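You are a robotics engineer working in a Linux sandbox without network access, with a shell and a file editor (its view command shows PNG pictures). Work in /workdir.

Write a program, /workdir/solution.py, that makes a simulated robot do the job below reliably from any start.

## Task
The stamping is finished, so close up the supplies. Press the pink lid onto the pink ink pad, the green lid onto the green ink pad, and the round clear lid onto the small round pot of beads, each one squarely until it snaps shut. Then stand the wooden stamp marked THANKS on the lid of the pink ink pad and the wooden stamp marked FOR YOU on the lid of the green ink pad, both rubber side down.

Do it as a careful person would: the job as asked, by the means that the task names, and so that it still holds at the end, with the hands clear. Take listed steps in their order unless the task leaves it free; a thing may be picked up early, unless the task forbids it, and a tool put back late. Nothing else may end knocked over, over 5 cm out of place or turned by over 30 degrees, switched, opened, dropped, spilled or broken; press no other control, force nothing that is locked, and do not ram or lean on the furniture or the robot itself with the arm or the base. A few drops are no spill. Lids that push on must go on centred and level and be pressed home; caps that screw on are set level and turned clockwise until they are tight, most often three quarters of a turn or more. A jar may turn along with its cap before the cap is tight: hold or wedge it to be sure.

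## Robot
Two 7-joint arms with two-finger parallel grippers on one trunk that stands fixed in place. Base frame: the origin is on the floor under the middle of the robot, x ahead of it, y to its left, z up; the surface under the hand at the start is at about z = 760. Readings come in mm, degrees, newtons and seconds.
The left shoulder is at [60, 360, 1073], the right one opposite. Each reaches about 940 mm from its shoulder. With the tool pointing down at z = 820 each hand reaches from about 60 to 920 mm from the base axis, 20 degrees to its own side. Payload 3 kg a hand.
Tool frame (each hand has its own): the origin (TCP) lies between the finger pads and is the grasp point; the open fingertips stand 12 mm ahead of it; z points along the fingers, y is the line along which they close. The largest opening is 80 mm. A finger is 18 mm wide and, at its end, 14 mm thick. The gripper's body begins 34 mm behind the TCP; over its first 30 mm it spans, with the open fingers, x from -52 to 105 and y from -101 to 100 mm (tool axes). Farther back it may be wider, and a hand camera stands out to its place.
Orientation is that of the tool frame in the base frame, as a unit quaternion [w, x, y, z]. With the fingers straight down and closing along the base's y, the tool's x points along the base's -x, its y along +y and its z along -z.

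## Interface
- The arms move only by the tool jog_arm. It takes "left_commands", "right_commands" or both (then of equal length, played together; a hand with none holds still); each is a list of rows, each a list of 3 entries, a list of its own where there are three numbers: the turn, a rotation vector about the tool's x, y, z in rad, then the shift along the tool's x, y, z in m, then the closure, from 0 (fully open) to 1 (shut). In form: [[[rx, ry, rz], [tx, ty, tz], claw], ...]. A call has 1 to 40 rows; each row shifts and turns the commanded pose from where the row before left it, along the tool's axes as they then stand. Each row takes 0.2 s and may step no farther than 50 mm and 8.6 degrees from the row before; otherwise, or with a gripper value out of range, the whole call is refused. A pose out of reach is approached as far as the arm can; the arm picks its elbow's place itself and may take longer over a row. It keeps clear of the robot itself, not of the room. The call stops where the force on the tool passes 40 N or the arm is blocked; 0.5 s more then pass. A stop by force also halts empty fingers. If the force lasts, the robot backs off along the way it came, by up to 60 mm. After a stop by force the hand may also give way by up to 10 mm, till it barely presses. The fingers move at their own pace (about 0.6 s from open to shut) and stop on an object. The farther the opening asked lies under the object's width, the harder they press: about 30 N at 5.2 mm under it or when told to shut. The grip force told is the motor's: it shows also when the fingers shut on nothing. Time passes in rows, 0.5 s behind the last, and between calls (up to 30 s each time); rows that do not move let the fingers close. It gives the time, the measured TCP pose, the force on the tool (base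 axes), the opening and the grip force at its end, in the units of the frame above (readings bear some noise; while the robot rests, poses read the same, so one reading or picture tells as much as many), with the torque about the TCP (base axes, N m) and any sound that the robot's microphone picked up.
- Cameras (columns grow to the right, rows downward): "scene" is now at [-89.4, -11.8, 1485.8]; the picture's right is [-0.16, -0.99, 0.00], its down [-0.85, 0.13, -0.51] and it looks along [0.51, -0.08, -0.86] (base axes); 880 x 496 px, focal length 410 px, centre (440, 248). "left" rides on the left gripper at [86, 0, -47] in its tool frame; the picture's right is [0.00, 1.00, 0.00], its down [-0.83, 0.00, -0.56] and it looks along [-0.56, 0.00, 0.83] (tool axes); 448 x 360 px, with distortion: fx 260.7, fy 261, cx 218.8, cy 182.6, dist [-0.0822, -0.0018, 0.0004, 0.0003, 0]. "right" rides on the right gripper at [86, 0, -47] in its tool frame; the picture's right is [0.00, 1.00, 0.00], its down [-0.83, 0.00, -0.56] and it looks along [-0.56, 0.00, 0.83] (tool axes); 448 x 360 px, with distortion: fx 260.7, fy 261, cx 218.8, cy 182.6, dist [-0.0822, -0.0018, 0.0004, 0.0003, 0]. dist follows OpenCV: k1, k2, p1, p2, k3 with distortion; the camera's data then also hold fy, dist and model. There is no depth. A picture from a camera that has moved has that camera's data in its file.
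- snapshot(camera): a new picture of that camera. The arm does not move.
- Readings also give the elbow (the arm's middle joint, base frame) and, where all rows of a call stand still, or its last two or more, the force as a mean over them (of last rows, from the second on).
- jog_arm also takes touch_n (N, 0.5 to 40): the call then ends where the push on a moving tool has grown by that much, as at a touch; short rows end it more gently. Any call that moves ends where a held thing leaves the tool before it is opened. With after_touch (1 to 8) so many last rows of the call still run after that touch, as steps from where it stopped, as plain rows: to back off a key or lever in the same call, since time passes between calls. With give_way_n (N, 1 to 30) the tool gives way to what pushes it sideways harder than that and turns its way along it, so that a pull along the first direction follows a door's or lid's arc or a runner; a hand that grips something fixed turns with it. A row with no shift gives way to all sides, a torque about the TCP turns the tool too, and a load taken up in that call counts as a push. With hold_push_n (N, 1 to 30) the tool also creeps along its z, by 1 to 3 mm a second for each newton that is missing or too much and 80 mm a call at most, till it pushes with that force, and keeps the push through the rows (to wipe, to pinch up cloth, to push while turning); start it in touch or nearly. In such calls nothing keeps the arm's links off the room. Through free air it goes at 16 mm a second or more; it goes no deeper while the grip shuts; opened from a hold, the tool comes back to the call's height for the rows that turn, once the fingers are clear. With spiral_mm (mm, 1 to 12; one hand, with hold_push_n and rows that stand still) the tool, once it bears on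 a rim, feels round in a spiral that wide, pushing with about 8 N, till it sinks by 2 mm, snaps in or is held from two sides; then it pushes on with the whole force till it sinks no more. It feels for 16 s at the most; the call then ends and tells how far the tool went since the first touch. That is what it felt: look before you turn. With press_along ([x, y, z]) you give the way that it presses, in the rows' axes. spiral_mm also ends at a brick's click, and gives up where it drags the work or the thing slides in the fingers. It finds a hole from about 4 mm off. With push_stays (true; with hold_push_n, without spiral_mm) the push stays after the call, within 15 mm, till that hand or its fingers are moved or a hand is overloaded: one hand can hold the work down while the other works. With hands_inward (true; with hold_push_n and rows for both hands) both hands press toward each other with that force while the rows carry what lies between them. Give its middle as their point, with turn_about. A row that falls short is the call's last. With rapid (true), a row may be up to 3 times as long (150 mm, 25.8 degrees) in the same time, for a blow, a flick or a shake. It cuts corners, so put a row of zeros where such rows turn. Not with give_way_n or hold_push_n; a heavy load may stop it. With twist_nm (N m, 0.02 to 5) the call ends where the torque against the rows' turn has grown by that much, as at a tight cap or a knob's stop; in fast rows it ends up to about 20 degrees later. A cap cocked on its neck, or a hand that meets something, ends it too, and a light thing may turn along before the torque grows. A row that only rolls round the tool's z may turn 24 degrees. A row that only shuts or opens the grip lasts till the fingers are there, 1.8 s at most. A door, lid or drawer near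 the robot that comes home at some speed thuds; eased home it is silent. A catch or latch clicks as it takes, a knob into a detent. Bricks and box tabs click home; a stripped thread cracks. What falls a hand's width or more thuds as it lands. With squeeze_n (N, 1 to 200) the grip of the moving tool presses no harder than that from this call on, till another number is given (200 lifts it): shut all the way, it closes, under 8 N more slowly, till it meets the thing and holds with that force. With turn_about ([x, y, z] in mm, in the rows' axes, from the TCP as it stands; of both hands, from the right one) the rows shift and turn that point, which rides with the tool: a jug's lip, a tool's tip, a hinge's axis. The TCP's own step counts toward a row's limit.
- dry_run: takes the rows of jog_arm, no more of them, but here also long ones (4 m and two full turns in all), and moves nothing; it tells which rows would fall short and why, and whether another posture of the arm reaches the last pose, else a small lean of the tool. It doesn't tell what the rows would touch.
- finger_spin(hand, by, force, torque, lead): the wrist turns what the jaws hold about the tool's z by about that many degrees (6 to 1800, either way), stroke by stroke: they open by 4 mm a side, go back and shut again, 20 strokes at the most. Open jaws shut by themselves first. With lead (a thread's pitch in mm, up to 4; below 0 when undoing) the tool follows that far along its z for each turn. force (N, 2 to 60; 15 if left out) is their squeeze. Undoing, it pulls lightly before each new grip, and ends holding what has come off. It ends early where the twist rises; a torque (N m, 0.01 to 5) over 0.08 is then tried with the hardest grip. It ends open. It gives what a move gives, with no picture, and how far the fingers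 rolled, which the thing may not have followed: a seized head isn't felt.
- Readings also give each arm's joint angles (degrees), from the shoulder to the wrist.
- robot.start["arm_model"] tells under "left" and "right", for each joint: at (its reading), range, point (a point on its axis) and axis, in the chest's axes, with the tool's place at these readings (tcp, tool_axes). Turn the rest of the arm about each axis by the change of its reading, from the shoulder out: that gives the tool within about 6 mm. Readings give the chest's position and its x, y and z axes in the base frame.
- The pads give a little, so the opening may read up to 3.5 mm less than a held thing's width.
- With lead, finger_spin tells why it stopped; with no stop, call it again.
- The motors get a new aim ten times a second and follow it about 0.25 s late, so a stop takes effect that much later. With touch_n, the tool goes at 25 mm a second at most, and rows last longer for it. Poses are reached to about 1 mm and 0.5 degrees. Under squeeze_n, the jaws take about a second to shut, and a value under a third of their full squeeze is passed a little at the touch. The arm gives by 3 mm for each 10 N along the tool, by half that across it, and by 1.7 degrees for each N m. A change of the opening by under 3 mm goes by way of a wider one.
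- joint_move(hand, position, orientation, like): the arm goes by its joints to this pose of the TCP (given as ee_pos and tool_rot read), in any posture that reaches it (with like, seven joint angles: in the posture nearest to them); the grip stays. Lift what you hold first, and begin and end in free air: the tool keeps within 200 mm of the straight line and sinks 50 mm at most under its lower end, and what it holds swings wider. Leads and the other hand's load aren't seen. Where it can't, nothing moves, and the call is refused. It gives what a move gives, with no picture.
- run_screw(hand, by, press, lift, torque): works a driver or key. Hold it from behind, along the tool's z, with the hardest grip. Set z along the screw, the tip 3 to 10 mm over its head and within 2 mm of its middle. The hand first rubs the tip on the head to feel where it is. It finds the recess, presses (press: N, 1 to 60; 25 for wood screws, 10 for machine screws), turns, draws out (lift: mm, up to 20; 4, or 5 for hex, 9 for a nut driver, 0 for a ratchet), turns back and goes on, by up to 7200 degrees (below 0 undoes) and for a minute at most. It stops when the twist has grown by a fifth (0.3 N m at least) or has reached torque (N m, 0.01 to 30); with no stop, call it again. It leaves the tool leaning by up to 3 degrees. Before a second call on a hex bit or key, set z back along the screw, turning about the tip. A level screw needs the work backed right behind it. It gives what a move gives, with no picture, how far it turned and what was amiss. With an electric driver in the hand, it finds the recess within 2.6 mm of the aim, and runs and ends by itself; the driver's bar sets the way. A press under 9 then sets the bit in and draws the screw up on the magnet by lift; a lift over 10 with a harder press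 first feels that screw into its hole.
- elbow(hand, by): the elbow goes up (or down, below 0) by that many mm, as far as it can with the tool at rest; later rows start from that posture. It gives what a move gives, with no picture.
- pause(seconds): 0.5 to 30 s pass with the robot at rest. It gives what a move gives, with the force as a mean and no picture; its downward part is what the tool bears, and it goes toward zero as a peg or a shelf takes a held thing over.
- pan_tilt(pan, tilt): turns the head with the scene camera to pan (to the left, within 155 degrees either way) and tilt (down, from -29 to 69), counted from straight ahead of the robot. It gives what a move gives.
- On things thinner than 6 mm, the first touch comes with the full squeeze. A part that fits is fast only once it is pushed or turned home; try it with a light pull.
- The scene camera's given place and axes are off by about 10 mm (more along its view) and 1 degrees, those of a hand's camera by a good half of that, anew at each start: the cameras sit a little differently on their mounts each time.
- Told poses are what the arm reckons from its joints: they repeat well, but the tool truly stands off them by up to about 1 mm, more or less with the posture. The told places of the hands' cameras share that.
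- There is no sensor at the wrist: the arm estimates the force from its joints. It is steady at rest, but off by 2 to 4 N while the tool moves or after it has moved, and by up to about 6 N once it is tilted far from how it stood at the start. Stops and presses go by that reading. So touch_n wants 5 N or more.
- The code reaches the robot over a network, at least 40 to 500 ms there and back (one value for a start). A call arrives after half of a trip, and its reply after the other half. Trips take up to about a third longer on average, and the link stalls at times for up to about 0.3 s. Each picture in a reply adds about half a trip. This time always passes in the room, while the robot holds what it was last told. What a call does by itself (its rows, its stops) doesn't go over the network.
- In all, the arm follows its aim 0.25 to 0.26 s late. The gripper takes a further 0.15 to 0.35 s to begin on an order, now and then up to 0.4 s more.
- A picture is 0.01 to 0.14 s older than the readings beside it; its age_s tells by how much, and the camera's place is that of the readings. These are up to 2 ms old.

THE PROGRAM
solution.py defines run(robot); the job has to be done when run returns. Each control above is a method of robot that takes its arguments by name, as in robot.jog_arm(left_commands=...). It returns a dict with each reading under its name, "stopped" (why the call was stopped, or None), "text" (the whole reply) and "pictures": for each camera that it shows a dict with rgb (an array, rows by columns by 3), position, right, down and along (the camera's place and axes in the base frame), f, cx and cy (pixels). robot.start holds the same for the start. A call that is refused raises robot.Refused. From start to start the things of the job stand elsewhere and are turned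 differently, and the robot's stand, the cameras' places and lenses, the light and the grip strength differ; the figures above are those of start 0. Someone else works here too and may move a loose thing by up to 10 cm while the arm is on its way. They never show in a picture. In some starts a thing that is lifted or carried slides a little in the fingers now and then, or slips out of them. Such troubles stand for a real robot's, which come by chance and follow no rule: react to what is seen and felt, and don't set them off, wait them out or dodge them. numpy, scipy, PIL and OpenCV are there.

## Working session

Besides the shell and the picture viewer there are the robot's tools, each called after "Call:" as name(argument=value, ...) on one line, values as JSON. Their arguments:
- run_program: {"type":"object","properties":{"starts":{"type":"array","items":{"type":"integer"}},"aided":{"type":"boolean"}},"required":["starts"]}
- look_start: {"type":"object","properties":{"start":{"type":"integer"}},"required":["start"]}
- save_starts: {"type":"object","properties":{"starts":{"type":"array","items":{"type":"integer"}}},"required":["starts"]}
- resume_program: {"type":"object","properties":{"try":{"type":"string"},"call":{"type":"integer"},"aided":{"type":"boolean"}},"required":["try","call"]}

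Start 0 reads:
clock: 0.0
left_ee_pos: [683.4, 143.5, 990.5]
left_tool_rot: [0.0, 0.0, 1.0, 0.0]
left_force: [0.0, 0.0, 0.0]
left_torque: [0.0, 0.0, 0.0]
left_width: 80.0
left_finger_force: 0.0
left_joint angles: [15.5, 23.6, 4.1, 98.2, -1.9, 58.2, 20.3]
left_elbow: [253.1, 299.9, 1329.9]
right_ee_pos: [560.9, -331.9, 980.7]
right_tool_rot: [0.0, 0.0, 1.0, 0.0]
right_force: [0.0, 0.0, 0.0]
right_torque: [0.0, 0.0, 0.0]
right_width: 80.0
right_finger_force: 0.0
right_joint angles: [2.4, -0.9, 0.8, 134.1, 0.0, 46.8, 3.2]
right_elbow: [137.0, -355.9, 1390.0]
chest position: [-0.1, 0.1, 1073.0]
chest axes: [[1.0, -0.0002, 0.0], [0.0002, 1.0, 0.0], [0.0, 0.0, 1.0]]
head pan, tilt: [-8.9, 59.0]
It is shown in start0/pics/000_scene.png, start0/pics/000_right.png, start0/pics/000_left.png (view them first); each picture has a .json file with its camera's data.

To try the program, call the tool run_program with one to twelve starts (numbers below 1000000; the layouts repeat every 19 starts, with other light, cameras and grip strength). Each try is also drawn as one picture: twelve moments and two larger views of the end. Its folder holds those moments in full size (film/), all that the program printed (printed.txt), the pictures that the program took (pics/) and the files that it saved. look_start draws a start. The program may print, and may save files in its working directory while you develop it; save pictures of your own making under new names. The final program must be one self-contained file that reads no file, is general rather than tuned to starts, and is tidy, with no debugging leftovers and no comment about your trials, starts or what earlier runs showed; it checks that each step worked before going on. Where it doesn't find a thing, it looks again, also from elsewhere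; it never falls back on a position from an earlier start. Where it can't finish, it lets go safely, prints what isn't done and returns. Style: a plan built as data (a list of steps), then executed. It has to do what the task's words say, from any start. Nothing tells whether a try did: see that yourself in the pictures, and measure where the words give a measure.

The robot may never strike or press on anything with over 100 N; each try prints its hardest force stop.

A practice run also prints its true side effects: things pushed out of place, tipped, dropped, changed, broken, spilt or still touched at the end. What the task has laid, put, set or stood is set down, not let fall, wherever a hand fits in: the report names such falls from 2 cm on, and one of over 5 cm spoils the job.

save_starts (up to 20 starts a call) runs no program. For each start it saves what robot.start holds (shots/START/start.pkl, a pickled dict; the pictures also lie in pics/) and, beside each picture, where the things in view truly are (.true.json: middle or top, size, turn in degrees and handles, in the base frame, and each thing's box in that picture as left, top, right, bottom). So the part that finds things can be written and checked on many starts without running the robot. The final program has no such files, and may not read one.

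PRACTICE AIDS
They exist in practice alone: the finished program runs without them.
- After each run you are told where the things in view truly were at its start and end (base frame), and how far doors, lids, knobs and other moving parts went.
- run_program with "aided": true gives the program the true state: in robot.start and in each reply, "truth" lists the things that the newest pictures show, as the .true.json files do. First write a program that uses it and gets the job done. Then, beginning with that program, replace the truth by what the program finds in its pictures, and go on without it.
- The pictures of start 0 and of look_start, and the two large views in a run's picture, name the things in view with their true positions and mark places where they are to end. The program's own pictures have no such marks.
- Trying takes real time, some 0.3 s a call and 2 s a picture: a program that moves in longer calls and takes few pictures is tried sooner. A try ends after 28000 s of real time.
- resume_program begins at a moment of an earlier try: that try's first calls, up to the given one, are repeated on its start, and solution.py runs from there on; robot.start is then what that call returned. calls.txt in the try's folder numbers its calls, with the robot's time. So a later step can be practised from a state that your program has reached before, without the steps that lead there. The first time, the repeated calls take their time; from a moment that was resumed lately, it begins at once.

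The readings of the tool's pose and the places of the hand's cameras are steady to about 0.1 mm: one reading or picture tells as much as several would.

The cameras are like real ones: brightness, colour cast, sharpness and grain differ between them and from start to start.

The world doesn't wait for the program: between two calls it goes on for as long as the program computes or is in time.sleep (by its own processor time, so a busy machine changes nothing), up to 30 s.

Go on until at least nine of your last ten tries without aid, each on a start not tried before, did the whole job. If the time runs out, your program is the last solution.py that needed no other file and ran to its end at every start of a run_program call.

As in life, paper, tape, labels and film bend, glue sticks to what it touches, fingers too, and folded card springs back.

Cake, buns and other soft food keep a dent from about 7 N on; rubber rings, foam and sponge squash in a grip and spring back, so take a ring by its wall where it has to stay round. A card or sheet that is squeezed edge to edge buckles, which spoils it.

```bash
cd /workdir; ls -laR . | head -50; cat start0/pics/*.json; nproc; python3 -c "import cv2, scipy, numpy; print(cv2.__version__, scipy.__version__, numpy.__version__)"; pip list 2>/dev/null
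```

```text
.:
total 16
drwxr-xr-x  4 agent agent 4096 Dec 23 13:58 .
drwxr-xr-x 22 root  root  4096 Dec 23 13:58 ..
drwxr-xr-x  2 agent agent 4096 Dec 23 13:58 pics
drwxr-xr-x  3 agent agent 4096 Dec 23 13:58 start0

./pics:
total 8
drwxr-xr-x 2 agent agent 4096 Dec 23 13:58 .
drwxr-xr-x 4 agent agent 4096 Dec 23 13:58 ..

./start0:
total 12
drwxr-xr-x 3 agent agent 4096 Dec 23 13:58 .
drwxr-xr-x 4 agent agent 4096 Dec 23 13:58 ..
drwxr-xr-x 2 agent agent 4096 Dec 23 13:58 pics

./start0/pics:
total 992
drwxr-xr-x 2 agent agent   4096 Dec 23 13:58 .
drwxr-xr-x 3 agent agent   4096 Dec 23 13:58 ..
-rw-r--r-- 1 agent agent    271 Jan  1  1970 000_left.json
-rw-r--r-- 1 agent agent 236819 Jan  1  1970 000_left.png
-rw-r--r-- 1 agent agent    273 Jan  1  1970 000_right.json
-rw-r--r-- 1 agent agent 196445 Jan  1  1970 000_right.png
-rw-r--r-- 1 agent agent    197 Jan  1  1970 000_scene.json
-rw-r--r-- 1 agent agent 560426 Jan  1  1970 000_scene.png
{"position": [596.4, 144.1, 1038.1], "right": [0.0009, 1.0, 0.0018], "down": [0.8268, -0.0017, 0.5624], "along": [0.5624, 0.001, -0.8268], "f": 260.7, "cx": 218.8, "cy": 182.6, "fy": 261.0, "dist": [-0.0822, -0.0018, 0.0004, 0.0003, 0], "model": "radial", "age_s": 0.107}{"position": [474.4, -332.0, 1028.3], "right": [0.0007, 1.0, 0.0019], "down": [0.8269, -0.0016, 0.5623], "along": [0.5623, 0.0012, -0.8269], "f": 260.7, "cx": 218.8, "cy": 182.6, "fy": 261.0, "dist": [-0.0822, -0.0018, 0.0004, 0.0003, 0], "model": "radial", "age_s": 0.096}{"position": [-89.4, -11.8, 1485.8], "right": [-0.1556, -0.9878, 0.0], "down": [-0.8469, 0.1334, -0.5147], "along": [0.5084, -0.0801, -0.8574], "f": 410.1, "cx": 440.0, "cy": 248.0, "age_s": 0.106}2
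4.12.0 1.16.1 2.3.5
```

View /workdir/start0/pics/000_scene.png

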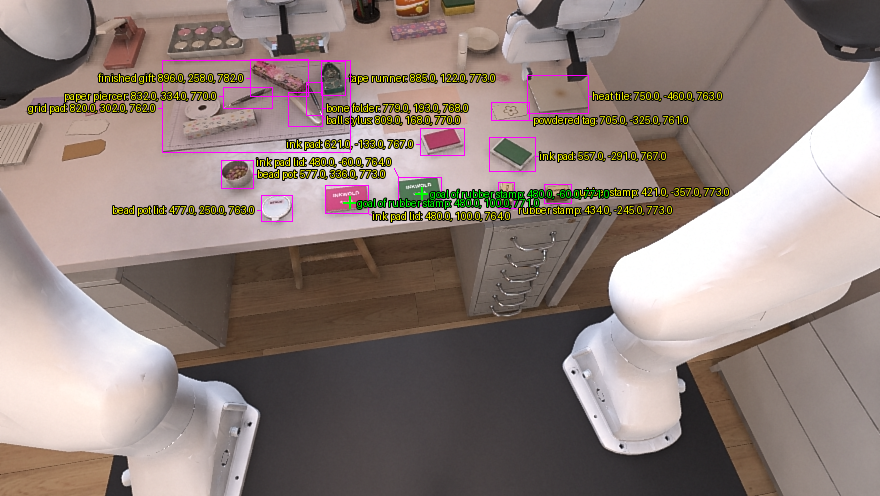

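View /workdir/start0/pics/000_right.png

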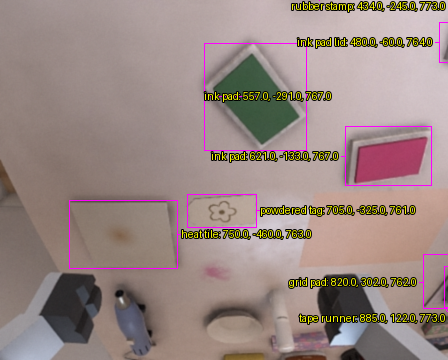

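View /workdir/start0/pics/000_left.png

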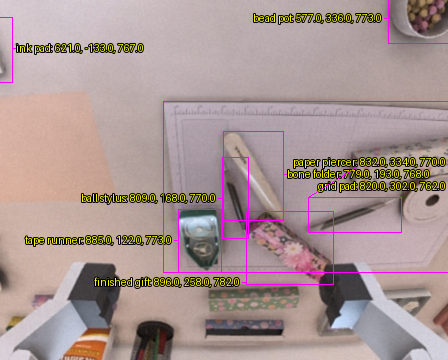

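Call:
save_starts(starts=[0,1,2,3,4,5,6,7,8,9,10,11,12,13,14,15,16,17,18])

```text
shots/0: start.pkl, pics/000_scene.true.json, pics/000_right.true.json, pics/000_left.true.json
shots/1: start.pkl, pics/000_scene.true.json, pics/000_right.true.json, pics/000_left.true.json
shots/2: start.pkl, pics/000_scene.true.json, pics/000_right.true.json, pics/000_left.true.json
shots/3: start.pkl, pics/000_scene.true.json, pics/000_right.true.json, pics/000_left.true.json
shots/4: start.pkl, pics/000_scene.true.json, pics/000_right.true.json, pics/000_left.true.json
shots/5: start.pkl, pics/000_scene.true.json, pics/000_right.true.json, pics/000_left.true.json
shots/6: start.pkl, pics/000_scene.true.json, pics/000_right.true.json, pics/000_left.true.json
shots/7: start.pkl, pics/000_scene.true.json, pics/000_right.true.json, pics/000_left.true.json
shots/8: start.pkl, pics/000_scene.true.json, pics/000_right.true.json, pics/000_left.true.json
shots/9: start.pkl, pics/000_scene.true.json, pics/000_right.true.json, pics/000_left.true.json
shots/10: start.pkl, pics/000_scene.true.json, pics/000_right.true.json, pics/000_left.true.json
shots/11: start.pkl, pics/000_scene.true.json, pics/000_right.true.json, pics/000_left.true.json
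shots/12: start.pkl, pics/000_scene.true.json, pics/000_right.true.json, pics/000_left.true.json
shots/13: start.pkl, pics/000_scene.true.json, pics/000_right.true.json, pics/000_left.true.json
shots/14: start.pkl, pics/000_scene.true.json, pics/000_right.true.json, pics/000_left.true.json
shots/15: start.pkl, pics/000_scene.true.json, pics/000_right.true.json, pics/000_left.true.json
shots/16: start.pkl, pics/000_scene.true.json, pics/000_right.true.json, pics/000_left.true.json
shots/17: start.pkl, pics/000_scene.true.json, pics/000_right.true.json, pics/000_left.true.json
shots/18: start.pkl, pics/000_scene.true.json, pics/000_right.true.json, pics/000_left.true.json
```

```bash
cd /workdir; ls -R shots/0; cat shots/0/pics/000_scene.true.json; python3 -c "
import pickle
d=pickle.load(open('shots/0/start.pkl','rb'))
for k,v in d.items():
    if k!='pictures': print(k,v)
for k,v in d['pictures'].items():
    print(k,{a:(b if a!='rgb' else b.shape) for a,b in v.items()})
"
```

```text
shots/0:
pics
start.pkl

shots/0/pics:
000_left.json
000_left.png
000_left.true.json
000_right.json
000_right.png
000_right.true.json
000_scene.json
000_scene.png
000_scene.true.json
{"time_s": 0.0, "things": [{"name": "ink pad", "centre": [621.0, -133.0, 767.0], "size": [90.0, 60.0, 14.0], "yaw": 100.0, "tilt": 0, "foot_top_z": [760.0, 774.0], "box": [420, 128, 464, 155]}, {"name": "ink pad", "centre": [557.0, -291.0, 767.0], "size": [90.0, 60.0, 14.0], "yaw": -139.0, "tilt": 0, "foot_top_z": [760.0, 774.0], "box": [489, 137, 535, 171]}, {"name": "bead pot", "centre": [577.0, 336.0, 773.0], "size": [59.0, 59.0, 26.0], "yaw": -51.0, "tilt": 0, "foot_top_z": [760.0, 786.0], "box": [221, 160, 253, 188]}, {"name": "rubber stamp", "centre": [421.0, -357.0, 773.0], "size": [50.0, 28.0, 26.0],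 "yaw": -92.0, "tilt": 0, "foot_top_z": [760.0, 786.0], "box": [544, 184, 571, 203]}, {"name": "ink pad lid", "centre": [480.0, 100.0, 764.0], "size": [90.0, 60.0, 8.0], "yaw": -90.0, "tilt": 0, "foot_top_z": [760.0, 768.0], "box": [325, 185, 368, 213]}, {"name": "rubber stamp", "centre": [434.0, -245.0, 773.0], "size": [50.0, 28.0, 26.0], "yaw": 161.0, "tilt": 0, "foot_top_z": [760.0, 786.0], "box": [498, 182, 514, 208]}, {"name": "ink pad lid", "centre": [480.0, -60.0, 764.0], "size": [90.0, 60.0, 8.0], "yaw": -90.0, "tilt": 0, "foot_top_z": [760.0, 768.0], "box": [398, 177, 441, 205]}, {"name": "bone folder", "centre": [779.0, 193.0, 768.0], "size": [152.0, 22.0, 5.0], "yaw": -148.0, "tilt": 0, "foot_top_z": [765.0, 770.0], "box": [288, 92, 322, 126]}, {"name": "ball stylus", "centre": [809.0, 168.0, 770.0], "size": [136.0, 10.0, 10.0], "yaw": -164.0, "tilt": 0, "foot_top_z": [765.0, 775.0], "box": [306, 82, 322, 115]}, {"name": "powdered tag", "centre": [705.0, -325.0, 761.0], "size": [90.0, 50.0, 1.0], "yaw": -85.0, "tilt": 0, "foot_top_z": [760.0, 761.0], "box": [491, 102, 529, 120]}, {"name": "tape runner", "centre": [885.0, 122.0, 773.0], "size": [119.0, 52.0, 17.0], "yaw": 6.0, "tilt": 0, "foot_top_z": [765.0, 782.0], "box": [321, 61, 345, 95]}, {"name": "grid pad", "centre": [820.0, 302.0, 762.0], "size": [433.0, 279.0, 5.0], "yaw": -90.0, "tilt": 0, "foot_top_z": [760.0, 765.0], "box": [162, 60, 350, 152]}, {"name": "heat tile", "centre": [750.0, -460.0, 763.0], "size": [130.0, 130.0, 7.0], "yaw": -90.0, "tilt": 0, "foot_top_z": [760.0, 767.0], "box": [527, 75, 588, 113]}, {"name": "bead pot lid", "centre": [477.0, 250.0, 763.0], "size": [63.0, 68.0, 7.0], "yaw": -90.0, "tilt": 0, "foot_top_z": [760.0, 767.0], "box": [261, 195, 292, 221]}, {"name": "paper piercer",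 "centre": [832.0, 334.0, 770.0], "size": [133.0, 10.0, 10.0], "yaw": -64.0, "tilt": 0, "foot_top_z": [765.0, 775.0], "box": [223, 87, 272, 108]}, {"name": "finished gift", "centre": [896.0, 258.0, 782.0], "size": [160.0, 47.0, 33.0], "yaw": -132.0, "tilt": 0, "foot_top_z": [765.0, 798.0], "box": [250, 59, 308, 96]}]}stopped None
text clock: 0.0
left_ee_pos: [683.4, 143.5, 990.5]
left_tool_rot: [0.0, 0.0, 1.0, 0.0]
left_force: [0.0, 0.0, 0.0]
left_torque: [0.0, 0.0, 0.0]
left_width: 80.0
left_finger_force: 0.0
left_joint angles: [15.5, 23.6, 4.1, 98.2, -1.9, 58.2, 20.3]
left_elbow: [253.1, 299.9, 1329.9]
right_ee_pos: [560.9, -331.9, 980.7]
right_tool_rot: [0.0, 0.0, 1.0, 0.0]
right_force: [0.0, 0.0, 0.0]
right_torque: [0.0, 0.0, 0.0]
right_width: 80.0
right_finger_force: 0.0
right_joint angles: [2.4, -0.9, 0.8, 134.1, 0.0, 46.8, 3.2]
right_elbow: [137.0, -355.9, 1390.0]
chest position: [-0.1, 0.1, 1073.0]
chest axes: [[1.0, -0.0002, 0.0], [0.0002, 1.0, 0.0], [0.0, 0.0, 1.0]]
head pan, tilt: [-8.9, 59.0]
clock 0.0
left_ee_pos [683.4, 143.5, 990.5]
left_tool_rot [0.0, 0.0, 1.0, 0.0]
left_force [0.0, 0.0, 0.0]
left_torque [0.0, 0.0, 0.0]
left_width 80.0
left_finger_force 0.0
left_joint angles [15.5, 23.6, 4.1, 98.2, -1.9, 58.2, 20.3]
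left_elbow [253.1, 299.9, 1329.9]
right_ee_pos [560.9, -331.9, 980.7]
right_tool_rot [0.0, 0.0, 1.0, 0.0]
right_force [0.0, 0.0, 0.0]
right_torque [0.0, 0.0, 0.0]
right_width 80.0
right_finger_force 0.0
right_joint angles [2.4, -0.9, 0.8, 134.1, 0.0, 46.8, 3.2]
right_elbow [137.0, -355.9, 1390.0]
chest position [-0.1, 0.1, 1073.0]
chest axes [[1.0, -0.0002, 0.0], [0.0002, 1.0, 0.0], [0.0, 0.0, 1.0]]
head pan, tilt [-8.9, 59.0]
arm_model {'left': {'at': [15.53, 23.63, 4.12, 98.23, -1.93, 58.21, 20.29], 'range': [[-164.0, 164.0], [-99.0, 99.0], [-164.0, 164.0], [6.0, 174.0], [-164.0, 164.0], [-33.0, 179.0], [-209.0, 119.0]], 'point': [[60.0, 360.0, 0.0], [60.0, 360.0, 0.0], [182.0, 326.1, 289.5], [253.1, 300.2, 256.5], [600.8, 174.3, 124.3], [600.8, 174.3, 124.3], [683.4, 143.8, 17.4]], 'axis': [[0.0, 0.0, -1.0], [0.2678, 0.9635, 0.0], [-0.3861, 0.1073, -0.9162], [0.3305, 0.9434, -0.0288], [-0.7971, 0.2953, 0.5267], [0.3474, 0.9377, -0.0001], [0.0, 0.0001, 1.0]], 'slides': [False, False, False, False, False, False, False], 'tcp': [683.4, 143.7, -82.6], 'tool_axes': [[-1.0, 0.0006, 0.0], [0.0006, 1.0, -0.0001], [0.0, -0.0001, -1.0]]}, 'right': {'at': [2.41, -0.94, 0.79, 134.11, 0.02, 46.85, 3.22], 'range': [[-164.0, 164.0], [-99.0, 99.0], [-164.0, 164.0], [6.0, 174.0], [-164.0, 164.0], [-33.0, 179.0], [-209.0, 119.0]], 'point': [[60.0, -360.0, 0.0], [60.0, -360.0, 0.0], [54.8, -360.2, 316.0], [137.2, -355.6, 317.3], [473.2, -336.8, 114.7], [473.2, -336.8, 114.7], [561.0, -331.9, 7.7]], 'axis': [[0.0, 0.0, 1.0], [-0.0421, 0.9991, 0.0], [-0.0164, -0.0007, 0.9999], [-0.0559, 0.9984, -0.0002], [0.7282, 0.0406, -0.6842], [-0.0557, 0.9985, 0.0], [-0.0004, 0.0, -1.0]], 'slides': [False, False, False, False, False, False, False], 'tcp': [560.9, -331.9, -92.3], 'tool_axes': [[-1.0,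 0.0004, 0.0004], [0.0004, 1.0, 0.0], [-0.0004, 0.0, -1.0]]}}
scene {'position': array([ -89.4,  -11.8, 1485.8]), 'right': array([-0.1556, -0.9878,  0.    ]), 'down': array([-0.8469,  0.1334, -0.5147]), 'along': array([ 0.5084, -0.0801, -0.8574]), 'f': 410.1, 'cx': 440.0, 'cy': 248.0, 'age_s': 0.106, 'rgb': (496, 880, 3)}
right {'position': array([ 474.4, -332. , 1028.3]), 'right': array([7.0e-04, 1.0e+00, 1.9e-03]), 'down': array([ 0.8269, -0.0016,  0.5623]), 'along': array([ 0.5623,  0.0012, -0.8269]), 'f': 260.7, 'cx': 218.8, 'cy': 182.6, 'fy': 261.0, 'dist': array([-0.0822, -0.0018,  0.0004,  0.0003,  0.    ]), 'model': 'radial', 'age_s': 0.096, 'rgb': (360, 448, 3)}
left {'position': array([ 596.4,  144.1, 1038.1]), 'right': array([9.0e-04, 1.0e+00, 1.8e-03]), 'down': array([ 0.8268, -0.0017,  0.5624]), 'along': array([ 0.5624,  0.001 , -0.8268]), 'f': 260.7, 'cx': 218.8, 'cy': 182.6, 'fy': 261.0, 'dist': array([-0.0822, -0.0018,  0.0004,  0.0003,  0.    ]), 'model': 'radial', 'age_s': 0.107, 'rgb': (360, 448, 3)}
```

View /workdir/shots/0/pics/000_scene.png

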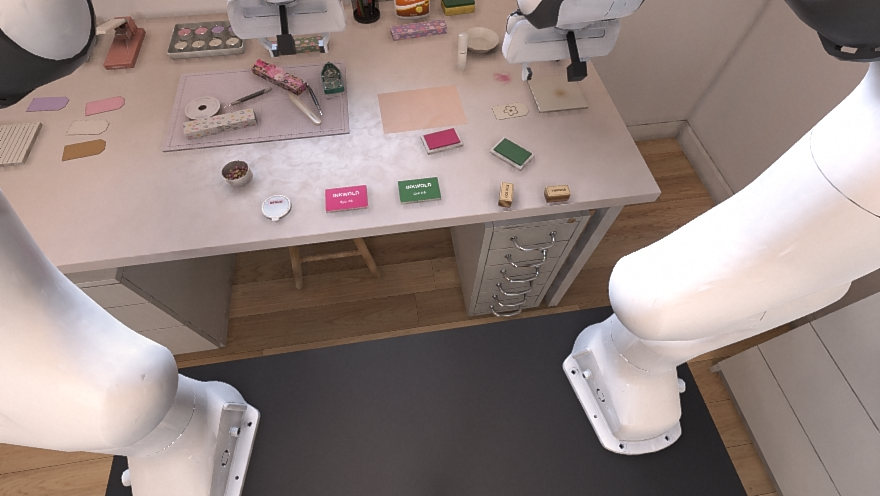

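```bash
cd /workdir; python3 -c "
import json,pickle
for s in range(19):
    t=json.load(open(f'shots/{s}/pics/000_scene.true.json'))['things']
    d=pickle.load(open(f'shots/{s}/start.pkl','rb'))
    print('---',s,d['left_ee_pos'],d['right_ee_pos'],d['head pan, tilt'],d['chest position'], d['pictures']['scene']['f'], d['pictures']['left']['f'])
    for o in sorted(t,key=lambda o:o['name']):
        if any(k in o['name'] for k in ['ink','bead','stamp']): print('  ',o['name'],o['centre'],o['size'],o['yaw'],o['tilt'],o['foot_top_z'])
    print('   others',[(o['name'],o['centre'][:2]) for o in t if not any(k in o['name'] for k in ['ink','bead','stamp'])])
"
python3 -c "
import cv2,numpy as np
ims=[cv2.imread(f'/workdir/shots/{s}/pics/000_scene.png')[:330] for s in range(19)]
for i,im in enumerate(ims): cv2.putText(im,str(i),(10,300),0,1,(0,255,255),2)
ims.append(ims[0]*0)
for k in range(0,20,8):
    g=ims[k:k+8]
    cv2.imwrite(f'/workdir/pics/m{k}.png',np.vstack([np.hstack(g[i:i+2]) for i in range(0,len(g),2)]))
"
```

```text
--- 0 [683.4, 143.5, 990.5] [560.9, -331.9, 980.7] [-8.9, 59.0] [-0.1, 0.1, 1073.0] 410.1 260.7
   bead pot [577.0, 336.0, 773.0] [59.0, 59.0, 26.0] -51.0 0 [760.0, 786.0]
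   bead pot lid [477.0, 250.0, 763.0] [63.0, 68.0, 7.0] -90.0 0 [760.0, 767.0]
   ink pad [621.0, -133.0, 767.0] [90.0, 60.0, 14.0] 100.0 0 [760.0, 774.0]
   ink pad [557.0, -291.0, 767.0] [90.0, 60.0, 14.0] -139.0 0 [760.0, 774.0]
   ink pad lid [480.0, 100.0, 764.0] [90.0, 60.0, 8.0] -90.0 0 [760.0, 768.0]
   ink pad lid [480.0, -60.0, 764.0] [90.0, 60.0, 8.0] -90.0 0 [760.0, 768.0]
   rubber stamp [421.0, -357.0, 773.0] [50.0, 28.0, 26.0] -92.0 0 [760.0, 786.0]
   rubber stamp [434.0, -245.0, 773.0] [50.0, 28.0, 26.0] 161.0 0 [760.0, 786.0]
   others [('bone folder', [779.0, 193.0]), ('ball stylus', [809.0, 168.0]), ('powdered tag', [705.0, -325.0]), ('tape runner', [885.0, 122.0]), ('grid pad', [820.0, 302.0]), ('heat tile', [750.0, -460.0]), ('paper piercer', [832.0, 334.0]), ('finished gift', [896.0, 258.0])]
--- 1 [504.6, 127.3, 966.8] [601.7, -255.5, 1025.6] [10.4, 55.3] [-0.2, -0.1, 1073.1] 379.6 260.7
   bead pot [568.0, 277.0, 773.0] [59.0, 59.0, 26.0] 141.0 0 [760.0, 786.0]
   bead pot lid [477.0, 200.0, 763.0] [63.0, 68.0, 7.0] -90.0 0 [760.0, 767.0]
   ink pad [631.0, 72.0, 767.0] [90.0, 60.0, 14.0] 76.0 0 [760.0, 774.0]
   ink pad [581.0, -132.0, 767.0] [90.0, 60.0, 14.0] 172.0 0 [760.0, 774.0]
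   ink pad lid [480.0, 50.0, 764.0] [90.0, 60.0, 8.0] -90.0 0 [760.0, 768.0]
   ink pad lid [480.0, -110.0, 764.0] [90.0, 60.0, 8.0] -90.0 0 [760.0, 768.0]
   rubber stamp [459.0, -288.0, 773.0] [50.0, 28.0, 26.0] 11.0 0 [760.0, 786.0]
   rubber stamp [595.0, -413.0, 773.0] [50.0, 28.0, 26.0] 9.0 0 [760.0, 786.0]
   others [('powdered tag', [705.0, -375.0]), ('peach paper sheet', [745.0, -150.0]), ('bone folder', [779.0, 144.0]), ('glue stick', [890.0, -280.0]), ('ball stylus', [809.0, 118.0]), ('flowered gift box lid', [739.0, 338.0]), ('flowered gift box', [741.0, 338.0]), ('heat tile', [750.0, -510.0])]
--- 2 [606.0, 172.2, 1031.0] [438.8, -288.6, 1056.7] [-22.5, 50.4] [-0.0, 0.0, 1072.9] 295.9 260.7
   bead pot [673.0, 160.0, 773.0] [59.0, 59.0, 26.0] -47.0 0 [760.0, 786.0]
   bead pot lid [527.0, 150.0, 763.0] [63.0, 68.0, 7.0] -90.0 0 [760.0, 767.0]
   ink pad [634.0, 42.0, 767.0] [90.0, 60.0, 14.0] -19.0 0 [760.0, 774.0]
   ink pad [539.0, -295.0, 767.0] [90.0, 60.0, 14.0] 29.0 0 [760.0, 774.0]
   ink pad lid [530.0, 0.0, 764.0] [90.0, 60.0, 8.0] -90.0 0 [760.0, 768.0]
   ink pad lid [530.0, -160.0, 764.0] [90.0, 60.0, 8.0] -90.0 0 [760.0, 768.0]
   rubber stamp [682.0, -374.0, 773.0] [50.0, 28.0, 26.0] 169.0 0 [760.0, 786.0]
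   rubber stamp [664.0, -252.0, 773.0] [50.0, 28.0, 26.0] -176.0 0 [760.0, 786.0]
   others [('flowered gift box lid', [789.0, 287.0]), ('flowered gift box', [791.0, 288.0]), ('bone folder', [829.0, 93.0]), ('grid pad', [870.0, 202.0]), ('ball stylus', [859.0, 68.0]), ('paper piercer', [882.0, 234.0]), ('ribbon', [850.0, 337.0]), ('peach ribbon spool', [852.0, 337.0])]
--- 3 [557.3, 324.3, 1059.4] [662.2, -167.1, 1056.6] [-5.9, 39.6] [-0.1, 0.1, 1073.1] 298.9 260.7
   bead pot [557.0, 416.0, 773.0] [59.0, 59.0, 26.0] -35.0 0 [760.0, 786.0]
   bead pot lid [477.0, 250.0, 763.0] [63.0, 68.0, 7.0] -90.0 0 [760.0, 767.0]
   ink pad [599.0, 228.0, 767.0] [90.0, 60.0, 14.0] 145.0 0 [760.0, 774.0]
   ink pad [448.0, -191.0, 767.0] [90.0, 60.0, 14.0] -73.0 0 [760.0, 774.0]
   ink pad lid [480.0, 100.0, 764.0] [90.0, 60.0, 8.0] -90.0 0 [760.0, 768.0]
   ink pad lid [480.0, -60.0, 764.0] [90.0, 60.0, 8.0] -90.0 0 [760.0, 768.0]
   rubber stamp [579.0, -158.0, 773.0] [50.0, 28.0, 26.0] 110.0 0 [760.0, 786.0]
   rubber stamp [567.0, -293.0, 773.0] [50.0, 28.0, 26.0] -167.0 0 [760.0, 786.0]
   others [('peach paper sheet', [745.0, -100.0]), ('flowered gift box lid', [739.0, 388.0]), ('powdered tag', [705.0, -325.0]), ('glue stick', [890.0, -230.0]), ('flowered gift box', [741.0, 388.0]), ('bone folder', [779.0, 194.0]), ('ribbon', [800.0, 437.0]), ('peach ribbon spool', [802.0, 437.0])]
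--- 4 [607.2, 320.0, 1063.1] [624.6, -237.6, 1047.3] [-15.2, 53.9] [-0.1, 0.0, 1072.9] 394.7 260.7
   bead pot [572.0, 326.0, 773.0] [59.0, 59.0, 26.0] 122.0 0 [760.0, 786.0]
   ink pad [569.0, 108.0, 767.0] [90.0, 60.0, 14.0] -93.0 0 [760.0, 774.0]
   ink pad [541.0, -17.0, 767.0] [90.0, 60.0, 14.0] 180.0 0 [760.0, 774.0]
   ink pad lid [430.0, 100.0, 764.0] [90.0, 60.0, 8.0] -90.0 0 [760.0, 768.0]
   ink pad lid [430.0, -60.0, 764.0] [90.0, 60.0, 8.0] -90.0 0 [760.0, 768.0]
   rubber stamp [371.0, -147.0, 773.0] [50.0, 28.0, 26.0] 56.0 0 [760.0, 786.0]
   rubber stamp [440.0, -420.0, 773.0] [50.0, 28.0, 26.0] 160.0 0 [760.0, 786.0]
   others [('flowered gift box lid', [689.0, 388.0]), ('powdered tag', [655.0, -325.0]), ('flowered gift box', [691.0, 388.0]), ('glue stick', [840.0, -230.0]), ('peach paper sheet', [695.0, -100.0]), ('grid pad', [770.0, 302.0]), ('bone folder', [729.0, 193.0]), ('paper piercer', [782.0, 334.0]), ('ribbon', [750.0, 437.0])]
--- 5 [546.9, 239.9, 1071.2] [582.5, -293.4, 983.3] [-12.0, 44.7] [-0.0, -0.1, 1073.0] 328.3 260.7
   bead pot [580.0, 273.0, 773.0] [59.0, 59.0, 26.0] 15.0 0 [760.0, 786.0]
   bead pot lid [427.0, 250.0, 763.0] [63.0, 68.0, 7.0] -90.0 0 [760.0, 767.0]
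   ink pad [526.0, 124.0, 767.0] [90.0, 60.0, 14.0] -82.0 0 [760.0, 774.0]
   ink pad [545.0, -10.0, 767.0] [90.0, 60.0, 14.0] 171.0 0 [760.0, 774.0]
   ink pad lid [430.0, 100.0, 764.0] [90.0, 60.0, 8.0] -90.0 0 [760.0, 768.0]
   ink pad lid [430.0, -60.0, 764.0] [90.0, 60.0, 8.0] -90.0 0 [760.0, 768.0]
   rubber stamp [515.0, -381.0, 773.0] [50.0, 28.0, 26.0] -18.0 0 [760.0, 786.0]
   rubber stamp [575.0, -285.0, 773.0] [50.0, 28.0, 26.0] 63.0 0 [760.0, 786.0]
   others [('powdered tag', [655.0, -325.0]), ('heat tile', [700.0, -460.0]), ('peach paper sheet', [695.0, -100.0]), ('glue stick', [840.0, -230.0]), ('flowered gift box lid', [689.0, 388.0]), ('bone folder', [729.0, 194.0]), ('flowered gift box', [691.0, 388.0]), ('ball stylus', [759.0, 168.0])]
--- 6 [625.3, 217.9, 1067.0] [614.4, -201.1, 1041.1] [5.1, 44.5] [0.2, -0.0, 1073.1] 337.2 260.7
   bead pot [527.0, 419.0, 773.0] [59.0, 59.0, 26.0] -139.0 0 [760.0, 786.0]
   ink pad [480.0, 281.0, 767.0] [90.0, 60.0, 14.0] -4.0 0 [760.0, 774.0]
   ink pad [533.0, -80.0, 767.0] [90.0, 60.0, 14.0] -177.0 0 [760.0, 774.0]
   ink pad lid [430.0, 50.0, 764.0] [90.0, 60.0, 8.0] -90.0 0 [760.0, 768.0]
   ink pad lid [430.0, -110.0, 764.0] [90.0, 60.0, 8.0] -90.0 0 [760.0, 768.0]
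   rubber stamp [511.0, -445.0, 773.0] [50.0, 28.0, 26.0] -85.0 0 [760.0, 786.0]
   rubber stamp [480.0, -224.0, 773.0] [50.0, 28.0, 26.0] 135.0 0 [760.0, 786.0]
   others [('peach paper sheet', [695.0, -150.0]), ('flowered gift box lid', [689.0, 338.0]), ('bone folder', [729.0, 144.0]), ('flowered gift box', [691.0, 338.0]), ('powdered tag', [655.0, -375.0]), ('glue stick', [840.0, -280.0]), ('grid pad', [770.0, 252.0]), ('ball stylus', [759.0, 118.0]), ('paper piercer', [782.0, 284.0])]
--- 7 [659.0, 198.5, 990.0] [557.5, -218.3, 1041.7] [-9.1, 43.5] [0.0, 0.0, 1073.2] 308.3 260.7
   bead pot [551.0, 355.0, 773.0] [59.0, 59.0, 26.0] -66.0 0 [760.0, 786.0]
   bead pot lid [477.0, 200.0, 763.0] [63.0, 68.0, 7.0] -90.0 0 [760.0, 767.0]
   ink pad [622.0, 79.0, 767.0] [90.0, 60.0, 14.0] -54.0 0 [760.0, 774.0]
   ink pad [583.0, -80.0, 767.0] [90.0, 60.0, 14.0] 62.0 0 [760.0, 774.0]
   ink pad lid [480.0, 50.0, 764.0] [90.0, 60.0, 8.0] -90.0 0 [760.0, 768.0]
   ink pad lid [480.0, -110.0, 764.0] [90.0, 60.0, 8.0] -90.0 0 [760.0, 768.0]
   rubber stamp [549.0, -278.0, 773.0] [50.0, 28.0, 26.0] 99.0 0 [760.0, 786.0]
   rubber stamp [491.0, -449.0, 773.0] [50.0, 28.0, 26.0] 169.0 0 [760.0, 786.0]
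   others [('bone folder', [779.0, 143.0]), ('flowered gift box lid', [739.0, 338.0]), ('flowered gift box', [741.0, 338.0]), ('ball stylus', [809.0, 118.0]), ('grid pad', [820.0, 252.0]), ('paper piercer', [832.0, 284.0]), ('finished gift', [896.0, 208.0]), ('ribbon', [800.0, 387.0])]
--- 8 [608.0, 238.1, 1018.2] [575.7, -220.0, 1057.8] [-1.5, 51.5] [-0.2, -0.0, 1072.9] 362.8 260.7
   bead pot [560.0, 455.0, 773.0] [59.0, 59.0, 26.0] -36.0 0 [760.0, 786.0]
   bead pot lid [427.0, 250.0, 763.0] [63.0, 68.0, 7.0] -90.0 0 [760.0, 767.0]
   ink pad [520.0, 37.0, 767.0] [90.0, 60.0, 14.0] 62.0 0 [760.0, 774.0]
   ink pad [431.0, -272.0, 767.0] [90.0, 60.0, 14.0] -77.0 0 [760.0, 774.0]
   ink pad lid [430.0, 100.0, 764.0] [90.0, 60.0, 8.0] -90.0 0 [760.0, 768.0]
   ink pad lid [430.0, -60.0, 764.0] [90.0, 60.0, 8.0] -90.0 0 [760.0, 768.0]
   rubber stamp [536.0, -305.0, 773.0] [50.0, 28.0, 26.0] -101.0 0 [760.0, 786.0]
   rubber stamp [540.0, -159.0, 773.0] [50.0, 28.0, 26.0] -164.0 0 [760.0, 786.0]
   others [('bone folder', [729.0, 193.0]), ('flowered gift box lid', [689.0, 388.0]), ('ball stylus', [759.0, 168.0]), ('flowered gift box', [691.0, 388.0]), ('grid pad', [770.0, 302.0]), ('paper piercer', [782.0, 334.0]), ('powdered tag', [655.0, -325.0]), ('finished gift', [846.0, 258.0])]
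--- 9 [584.3, 114.2, 963.4] [484.3, -407.7, 962.7] [-7.1, 46.9] [-0.1, 0.2, 1073.0] 313.9 260.7
   bead pot [586.0, 171.0, 773.0] [59.0, 59.0, 26.0] -109.0 0 [760.0, 786.0]
   bead pot lid [477.0, 150.0, 763.0] [63.0, 68.0, 7.0] -90.0 0 [760.0, 767.0]
   ink pad [576.0, 15.0, 767.0] [90.0, 60.0, 14.0] -34.0 0 [760.0, 774.0]
   ink pad [547.0, -270.0, 767.0] [90.0, 60.0, 14.0] 110.0 0 [760.0, 774.0]
   ink pad lid [480.0, 0.0, 764.0] [90.0, 60.0, 8.0] -90.0 0 [760.0, 768.0]
   ink pad lid [480.0, -160.0, 764.0] [90.0, 60.0, 8.0] -90.0 0 [760.0, 768.0]
   rubber stamp [634.0, -292.0, 773.0] [50.0, 28.0, 26.0] -130.0 0 [760.0, 786.0]
   rubber stamp [515.0, -515.0, 773.0] [50.0, 28.0, 26.0] -108.0 0 [760.0, 786.0]
   others [('bone folder', [779.0, 93.0]), ('flowered gift box lid', [739.0, 288.0]), ('powdered tag', [705.0, -425.0]), ('ball stylus', [809.0, 68.0]), ('flowered gift box', [741.0, 288.0]), ('grid pad', [820.0, 202.0]), ('paper piercer', [832.0, 234.0]), ('tape runner', [885.0, 22.0])]
--- 10 [532.8, 147.7, 986.0] [466.0, -289.5, 1000.8] [7.3, 48.8] [0.0, 0.1, 1072.9] 295.9 260.7
   bead pot [614.0, 360.0, 773.0] [59.0, 59.0, 26.0] 109.0 0 [760.0, 786.0]
   bead pot lid [477.0, 200.0, 763.0] [63.0, 68.0, 7.0] -90.0 0 [760.0, 767.0]
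   ink pad [578.0, 74.0, 767.0] [90.0, 60.0, 14.0] 150.0 0 [760.0, 774.0]
   ink pad [615.0, -296.0, 767.0] [90.0, 60.0, 14.0] -96.0 0 [760.0, 774.0]
   ink pad lid [480.0, 50.0, 764.0] [90.0, 60.0, 8.0] -90.0 0 [760.0, 768.0]
   ink pad lid [480.0, -110.0, 764.0] [90.0, 60.0, 8.0] -90.0 0 [760.0, 768.0]
   rubber stamp [415.0, -238.0, 773.0] [50.0, 28.0, 26.0] -90.0 0 [760.0, 786.0]
   rubber stamp [424.0, -464.0, 773.0] [50.0, 28.0, 26.0] -44.0 0 [760.0, 786.0]
   others [('bone folder', [779.0, 143.0]), ('flowered gift box lid', [739.0, 338.0]), ('powdered tag', [705.0, -375.0]), ('ball stylus', [809.0, 118.0]), ('flowered gift box', [741.0, 338.0]), ('grid pad', [820.0, 252.0]), ('paper piercer', [832.0, 284.0]), ('peach paper sheet', [745.0, -150.0])]
--- 11 [568.4, 195.7, 1036.8] [468.9, -246.1, 974.9] [-12.8, 57.8] [0.0, -0.1, 1073.1] 411.4 260.7
   bead pot [611.0, 112.0, 773.0] [59.0, 59.0, 26.0] 56.0 0 [760.0, 786.0]
   bead pot lid [477.0, 200.0, 763.0] [63.0, 68.0, 7.0] -90.0 0 [760.0, 767.0]
   ink pad [603.0, -9.0, 767.0] [90.0, 60.0, 14.0] 161.0 0 [760.0, 774.0]
   ink pad [611.0, -152.0, 767.0] [90.0, 60.0, 14.0] 100.0 0 [760.0, 774.0]
   ink pad lid [480.0, 50.0, 764.0] [90.0, 60.0, 8.0] -90.0 0 [760.0, 768.0]
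   ink pad lid [480.0, -110.0, 764.0] [90.0, 60.0, 8.0] -90.0 0 [760.0, 768.0]
   rubber stamp [613.0, -363.0, 773.0] [50.0, 28.0, 26.0] -129.0 0 [760.0, 786.0]
   rubber stamp [546.0, -433.0, 773.0] [50.0, 28.0, 26.0] -157.0 0 [760.0, 786.0]
   others [('flowered gift box lid', [739.0, 338.0]), ('bone folder', [779.0, 144.0]), ('powdered tag', [705.0, -375.0]), ('flowered gift box', [741.0, 338.0]), ('peach paper sheet', [745.0, -150.0]), ('ball stylus', [809.0, 118.0]), ('grid pad', [820.0, 252.0]), ('paper piercer', [832.0, 284.0])]
--- 12 [460.1, 243.8, 1018.4] [508.3, -176.6, 1046.9] [22.0, 46.2] [0.1, -0.0, 1073.0] 359.9 260.7
   bead pot [556.0, 410.0, 773.0] [59.0, 59.0, 26.0] 118.0 0 [760.0, 786.0]
   bead pot lid [427.0, 250.0, 763.0] [63.0, 68.0, 7.0] -90.0 0 [760.0, 767.0]
   ink pad [578.0, 133.0, 767.0] [90.0, 60.0, 14.0] -82.0 0 [760.0, 774.0]
   ink pad [548.0, -4.0, 767.0] [90.0, 60.0, 14.0] 157.0 0 [760.0, 774.0]
   ink pad lid [430.0, 100.0, 764.0] [90.0, 60.0, 8.0] -90.0 0 [760.0, 768.0]
   ink pad lid [430.0, -60.0, 764.0] [90.0, 60.0, 8.0] -90.0 0 [760.0, 768.0]
   rubber stamp [551.0, -205.0, 773.0] [50.0, 28.0, 26.0] -61.0 0 [760.0, 786.0]
   rubber stamp [415.0, -236.0, 773.0] [50.0, 28.0, 26.0] 54.0 0 [760.0, 786.0]
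   others [('peach paper sheet', [695.0, -100.0]), ('powdered tag', [655.0, -325.0]), ('flowered gift box lid', [689.0, 388.0]), ('bone folder', [729.0, 193.0]), ('flowered gift box', [691.0, 388.0]), ('ball stylus', [759.0, 168.0]), ('grid pad', [770.0, 302.0]), ('glue stick', [840.0, -230.0])]
--- 13 [558.0, 257.0, 962.2] [662.0, -220.1, 988.0] [-5.6, 47.0] [0.0, -0.0, 1072.7] 308.7 260.7
   bead pot [514.0, 403.0, 773.0] [59.0, 59.0, 26.0] -84.0 0 [760.0, 786.0]
   bead pot lid [527.0, 200.0, 763.0] [63.0, 68.0, 7.0] -90.0 0 [760.0, 767.0]
   ink pad [664.0, 289.0, 767.0] [90.0, 60.0, 14.0] 79.0 0 [760.0, 774.0]
   ink pad [608.0, -322.0, 767.0] [90.0, 60.0, 14.0] 158.0 0 [760.0, 774.0]
   ink pad lid [530.0, 50.0, 764.0] [90.0, 60.0, 8.0] -90.0 0 [760.0, 768.0]
   ink pad lid [530.0, -110.0, 764.0] [90.0, 60.0, 8.0] -90.0 0 [760.0, 768.0]
   rubber stamp [664.0, -168.0, 773.0] [50.0, 28.0, 26.0] -6.0 0 [760.0, 786.0]
   rubber stamp [681.0, -226.0, 773.0] [50.0, 28.0, 26.0] -118.0 0 [760.0, 786.0]
   others [('peach paper sheet', [795.0, -150.0]), ('powdered tag', [755.0, -375.0]), ('flowered gift box lid', [789.0, 337.0]), ('flowered gift box', [791.0, 338.0]), ('glue stick', [940.0, -280.0]), ('bone folder', [829.0, 143.0]), ('grid pad', [870.0, 252.0]), ('ribbon', [850.0, 387.0])]
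--- 14 [481.0, 230.4, 1021.0] [494.9, -269.8, 1002.6] [15.6, 48.6] [-0.2, 0.2, 1072.9] 340.6 260.7
   bead pot [550.0, 433.0, 773.0] [59.0, 59.0, 26.0] 36.0 0 [760.0, 786.0]
   bead pot lid [477.0, 250.0, 763.0] [63.0, 68.0, 7.0] -90.0 0 [760.0, 767.0]
   ink pad [603.0, 57.0, 767.0] [90.0, 60.0, 14.0] 35.0 0 [760.0, 774.0]
   ink pad [600.0, -200.0, 767.0] [90.0, 60.0, 14.0] 104.0 0 [760.0, 774.0]
   ink pad lid [480.0, 100.0, 764.0] [90.0, 60.0, 8.0] -90.0 0 [760.0, 768.0]
   ink pad lid [480.0, -60.0, 764.0] [90.0, 60.0, 8.0] -90.0 0 [760.0, 768.0]
   rubber stamp [628.0, -349.0, 773.0] [50.0, 28.0, 26.0] 1.0 0 [760.0, 786.0]
   rubber stamp [505.0, -372.0, 773.0] [50.0, 28.0, 26.0] 3.0 0 [760.0, 786.0]
   others [('powdered tag', [705.0, -325.0]), ('flowered gift box lid', [739.0, 388.0]), ('peach paper sheet', [745.0, -100.0]), ('bone folder', [779.0, 193.0]), ('flowered gift box', [741.0, 388.0]), ('heat tile', [750.0, -460.0]), ('ball stylus', [809.0, 168.0]), ('grid pad', [820.0, 302.0])]
--- 15 [536.8, 277.9, 990.9] [482.3, -203.8, 1021.0] [4.5, 62.7] [0.0, 0.1, 1073.0] 304.4 260.7
   bead pot [575.0, 489.0, 773.0] [59.0, 59.0, 26.0] 96.0 0 [760.0, 786.0]
   bead pot lid [477.0, 250.0, 763.0] [63.0, 68.0, 7.0] -90.0 0 [760.0, 767.0]
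   ink pad [574.0, -29.0, 767.0] [90.0, 60.0, 14.0] -6.0 0 [760.0, 774.0]
   ink pad [456.0, -180.0, 767.0] [90.0, 60.0, 14.0] 22.0 0 [760.0, 774.0]
   ink pad lid [480.0, 100.0, 764.0] [90.0, 60.0, 8.0] -90.0 0 [760.0, 768.0]
   ink pad lid [480.0, -60.0, 764.0] [90.0, 60.0, 8.0] -90.0 0 [760.0, 768.0]
   rubber stamp [547.0, -347.0, 773.0] [50.0, 28.0, 26.0] -108.0 0 [760.0, 786.0]
   rubber stamp [630.0, -271.0, 773.0] [50.0, 28.0, 26.0] -52.0 0 [760.0, 786.0]
   others [('flowered gift box lid', [739.0, 388.0]), ('flowered gift box', [741.0, 388.0]), ('bone folder', [779.0, 193.0]), ('powdered tag', [705.0, -325.0]), ('grid pad', [820.0, 302.0]), ('ball stylus', [809.0, 168.0]), ('paper piercer', [832.0, 334.0]), ('ribbon', [800.0, 437.0])]
--- 16 [481.7, 60.8, 993.1] [481.4, -279.0, 1049.1] [0.5, 37.3] [-0.0, 0.1, 1073.0] 312.9 260.7
   bead pot [485.0, 329.0, 773.0] [59.0, 59.0, 26.0] -160.0 0 [760.0, 786.0]
   bead pot lid [477.0, 150.0, 763.0] [63.0, 68.0, 7.0] -90.0 0 [760.0, 767.0]
   ink pad [582.0, 42.0, 767.0] [90.0, 60.0, 14.0] 13.0 0 [760.0, 774.0]
   ink pad [591.0, -368.0, 767.0] [90.0, 60.0, 14.0] -6.0 0 [760.0, 774.0]
   ink pad lid [480.0, 0.0, 764.0] [90.0, 60.0, 8.0] -90.0 0 [760.0, 768.0]
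   ink pad lid [480.0, -160.0, 764.0] [90.0, 60.0, 8.0] -90.0 0 [760.0, 768.0]
   rubber stamp [582.0, -504.0, 773.0] [50.0, 28.0, 26.0] 53.0 0 [760.0, 786.0]
   rubber stamp [438.0, -428.0, 773.0] [50.0, 28.0, 26.0] -162.0 0 [760.0, 786.0]
   others [('bone folder', [779.0, 93.0]), ('powdered tag', [705.0, -425.0]), ('ball stylus', [809.0, 68.0]), ('peach paper sheet', [745.0, -200.0]), ('flowered gift box lid', [739.0, 288.0]), ('flowered gift box', [741.0, 288.0]), ('grid pad', [820.0, 202.0])]
--- 17 [563.0, 224.1, 1036.4] [618.3, -219.7, 1001.1] [9.2, 49.1] [-0.2, 0.1, 1073.1] 374.2 260.7
   bead pot [463.0, 341.0, 773.0] [59.0, 59.0, 26.0] 35.0 0 [760.0, 786.0]
   bead pot lid [427.0, 250.0, 763.0] [63.0, 68.0, 7.0] -90.0 0 [760.0, 767.0]
   ink pad [541.0, 70.0, 767.0] [90.0, 60.0, 14.0] 19.0 0 [760.0, 774.0]
   ink pad [553.0, -72.0, 767.0] [90.0, 60.0, 14.0] -23.0 0 [760.0, 774.0]
   ink pad lid [430.0, 100.0, 764.0] [90.0, 60.0, 8.0] -90.0 0 [760.0, 768.0]
   ink pad lid [430.0, -60.0, 764.0] [90.0, 60.0, 8.0] -90.0 0 [760.0, 768.0]
   rubber stamp [428.0, -313.0, 773.0] [50.0, 28.0, 26.0] -96.0 0 [760.0, 786.0]
   rubber stamp [433.0, -146.0, 773.0] [50.0, 28.0, 26.0] -149.0 0 [760.0, 786.0]
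   others [('powdered tag', [655.0, -325.0]), ('peach paper sheet', [695.0, -100.0]), ('glue stick', [840.0, -230.0]), ('bone folder', [729.0, 193.0]), ('flowered gift box lid', [689.0, 388.0]), ('ball stylus', [759.0, 168.0]), ('flowered gift box', [691.0, 388.0]), ('heat tile', [700.0, -460.0])]
--- 18 [475.7, 257.2, 990.2] [617.7, -241.7, 1050.4] [13.5, 65.4] [-0.0, -0.2, 1073.0] 295.7 260.7
   bead pot [490.0, 347.0, 773.0] [59.0, 59.0, 26.0] -54.0 0 [760.0, 786.0]
   bead pot lid [427.0, 250.0, 763.0] [63.0, 68.0, 7.0] -90.0 0 [760.0, 767.0]
   ink pad [531.0, 124.0, 767.0] [90.0, 60.0, 14.0] -33.0 0 [760.0, 774.0]
   ink pad [532.0, -95.0, 767.0] [90.0, 60.0, 14.0] -174.0 0 [760.0, 774.0]
   ink pad lid [430.0, 100.0, 764.0] [90.0, 60.0, 8.0] -90.0 0 [760.0, 768.0]
   ink pad lid [430.0, -60.0, 764.0] [90.0, 60.0, 8.0] -90.0 0 [760.0, 768.0]
   rubber stamp [442.0, -342.0, 773.0] [50.0, 28.0, 26.0] -149.0 0 [760.0, 786.0]
   rubber stamp [498.0, -192.0, 773.0] [50.0, 28.0, 26.0] 13.0 0 [760.0, 786.0]
   others [('powdered tag', [655.0, -325.0]), ('flowered gift box lid', [689.0, 388.0]), ('glue stick', [840.0, -230.0]), ('peach paper sheet', [695.0, -100.0]), ('flowered gift box', [691.0, 388.0]), ('bone folder', [729.0, 193.0]), ('heat tile', [700.0, -460.0]), ('ball stylus', [759.0, 168.0])]
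```

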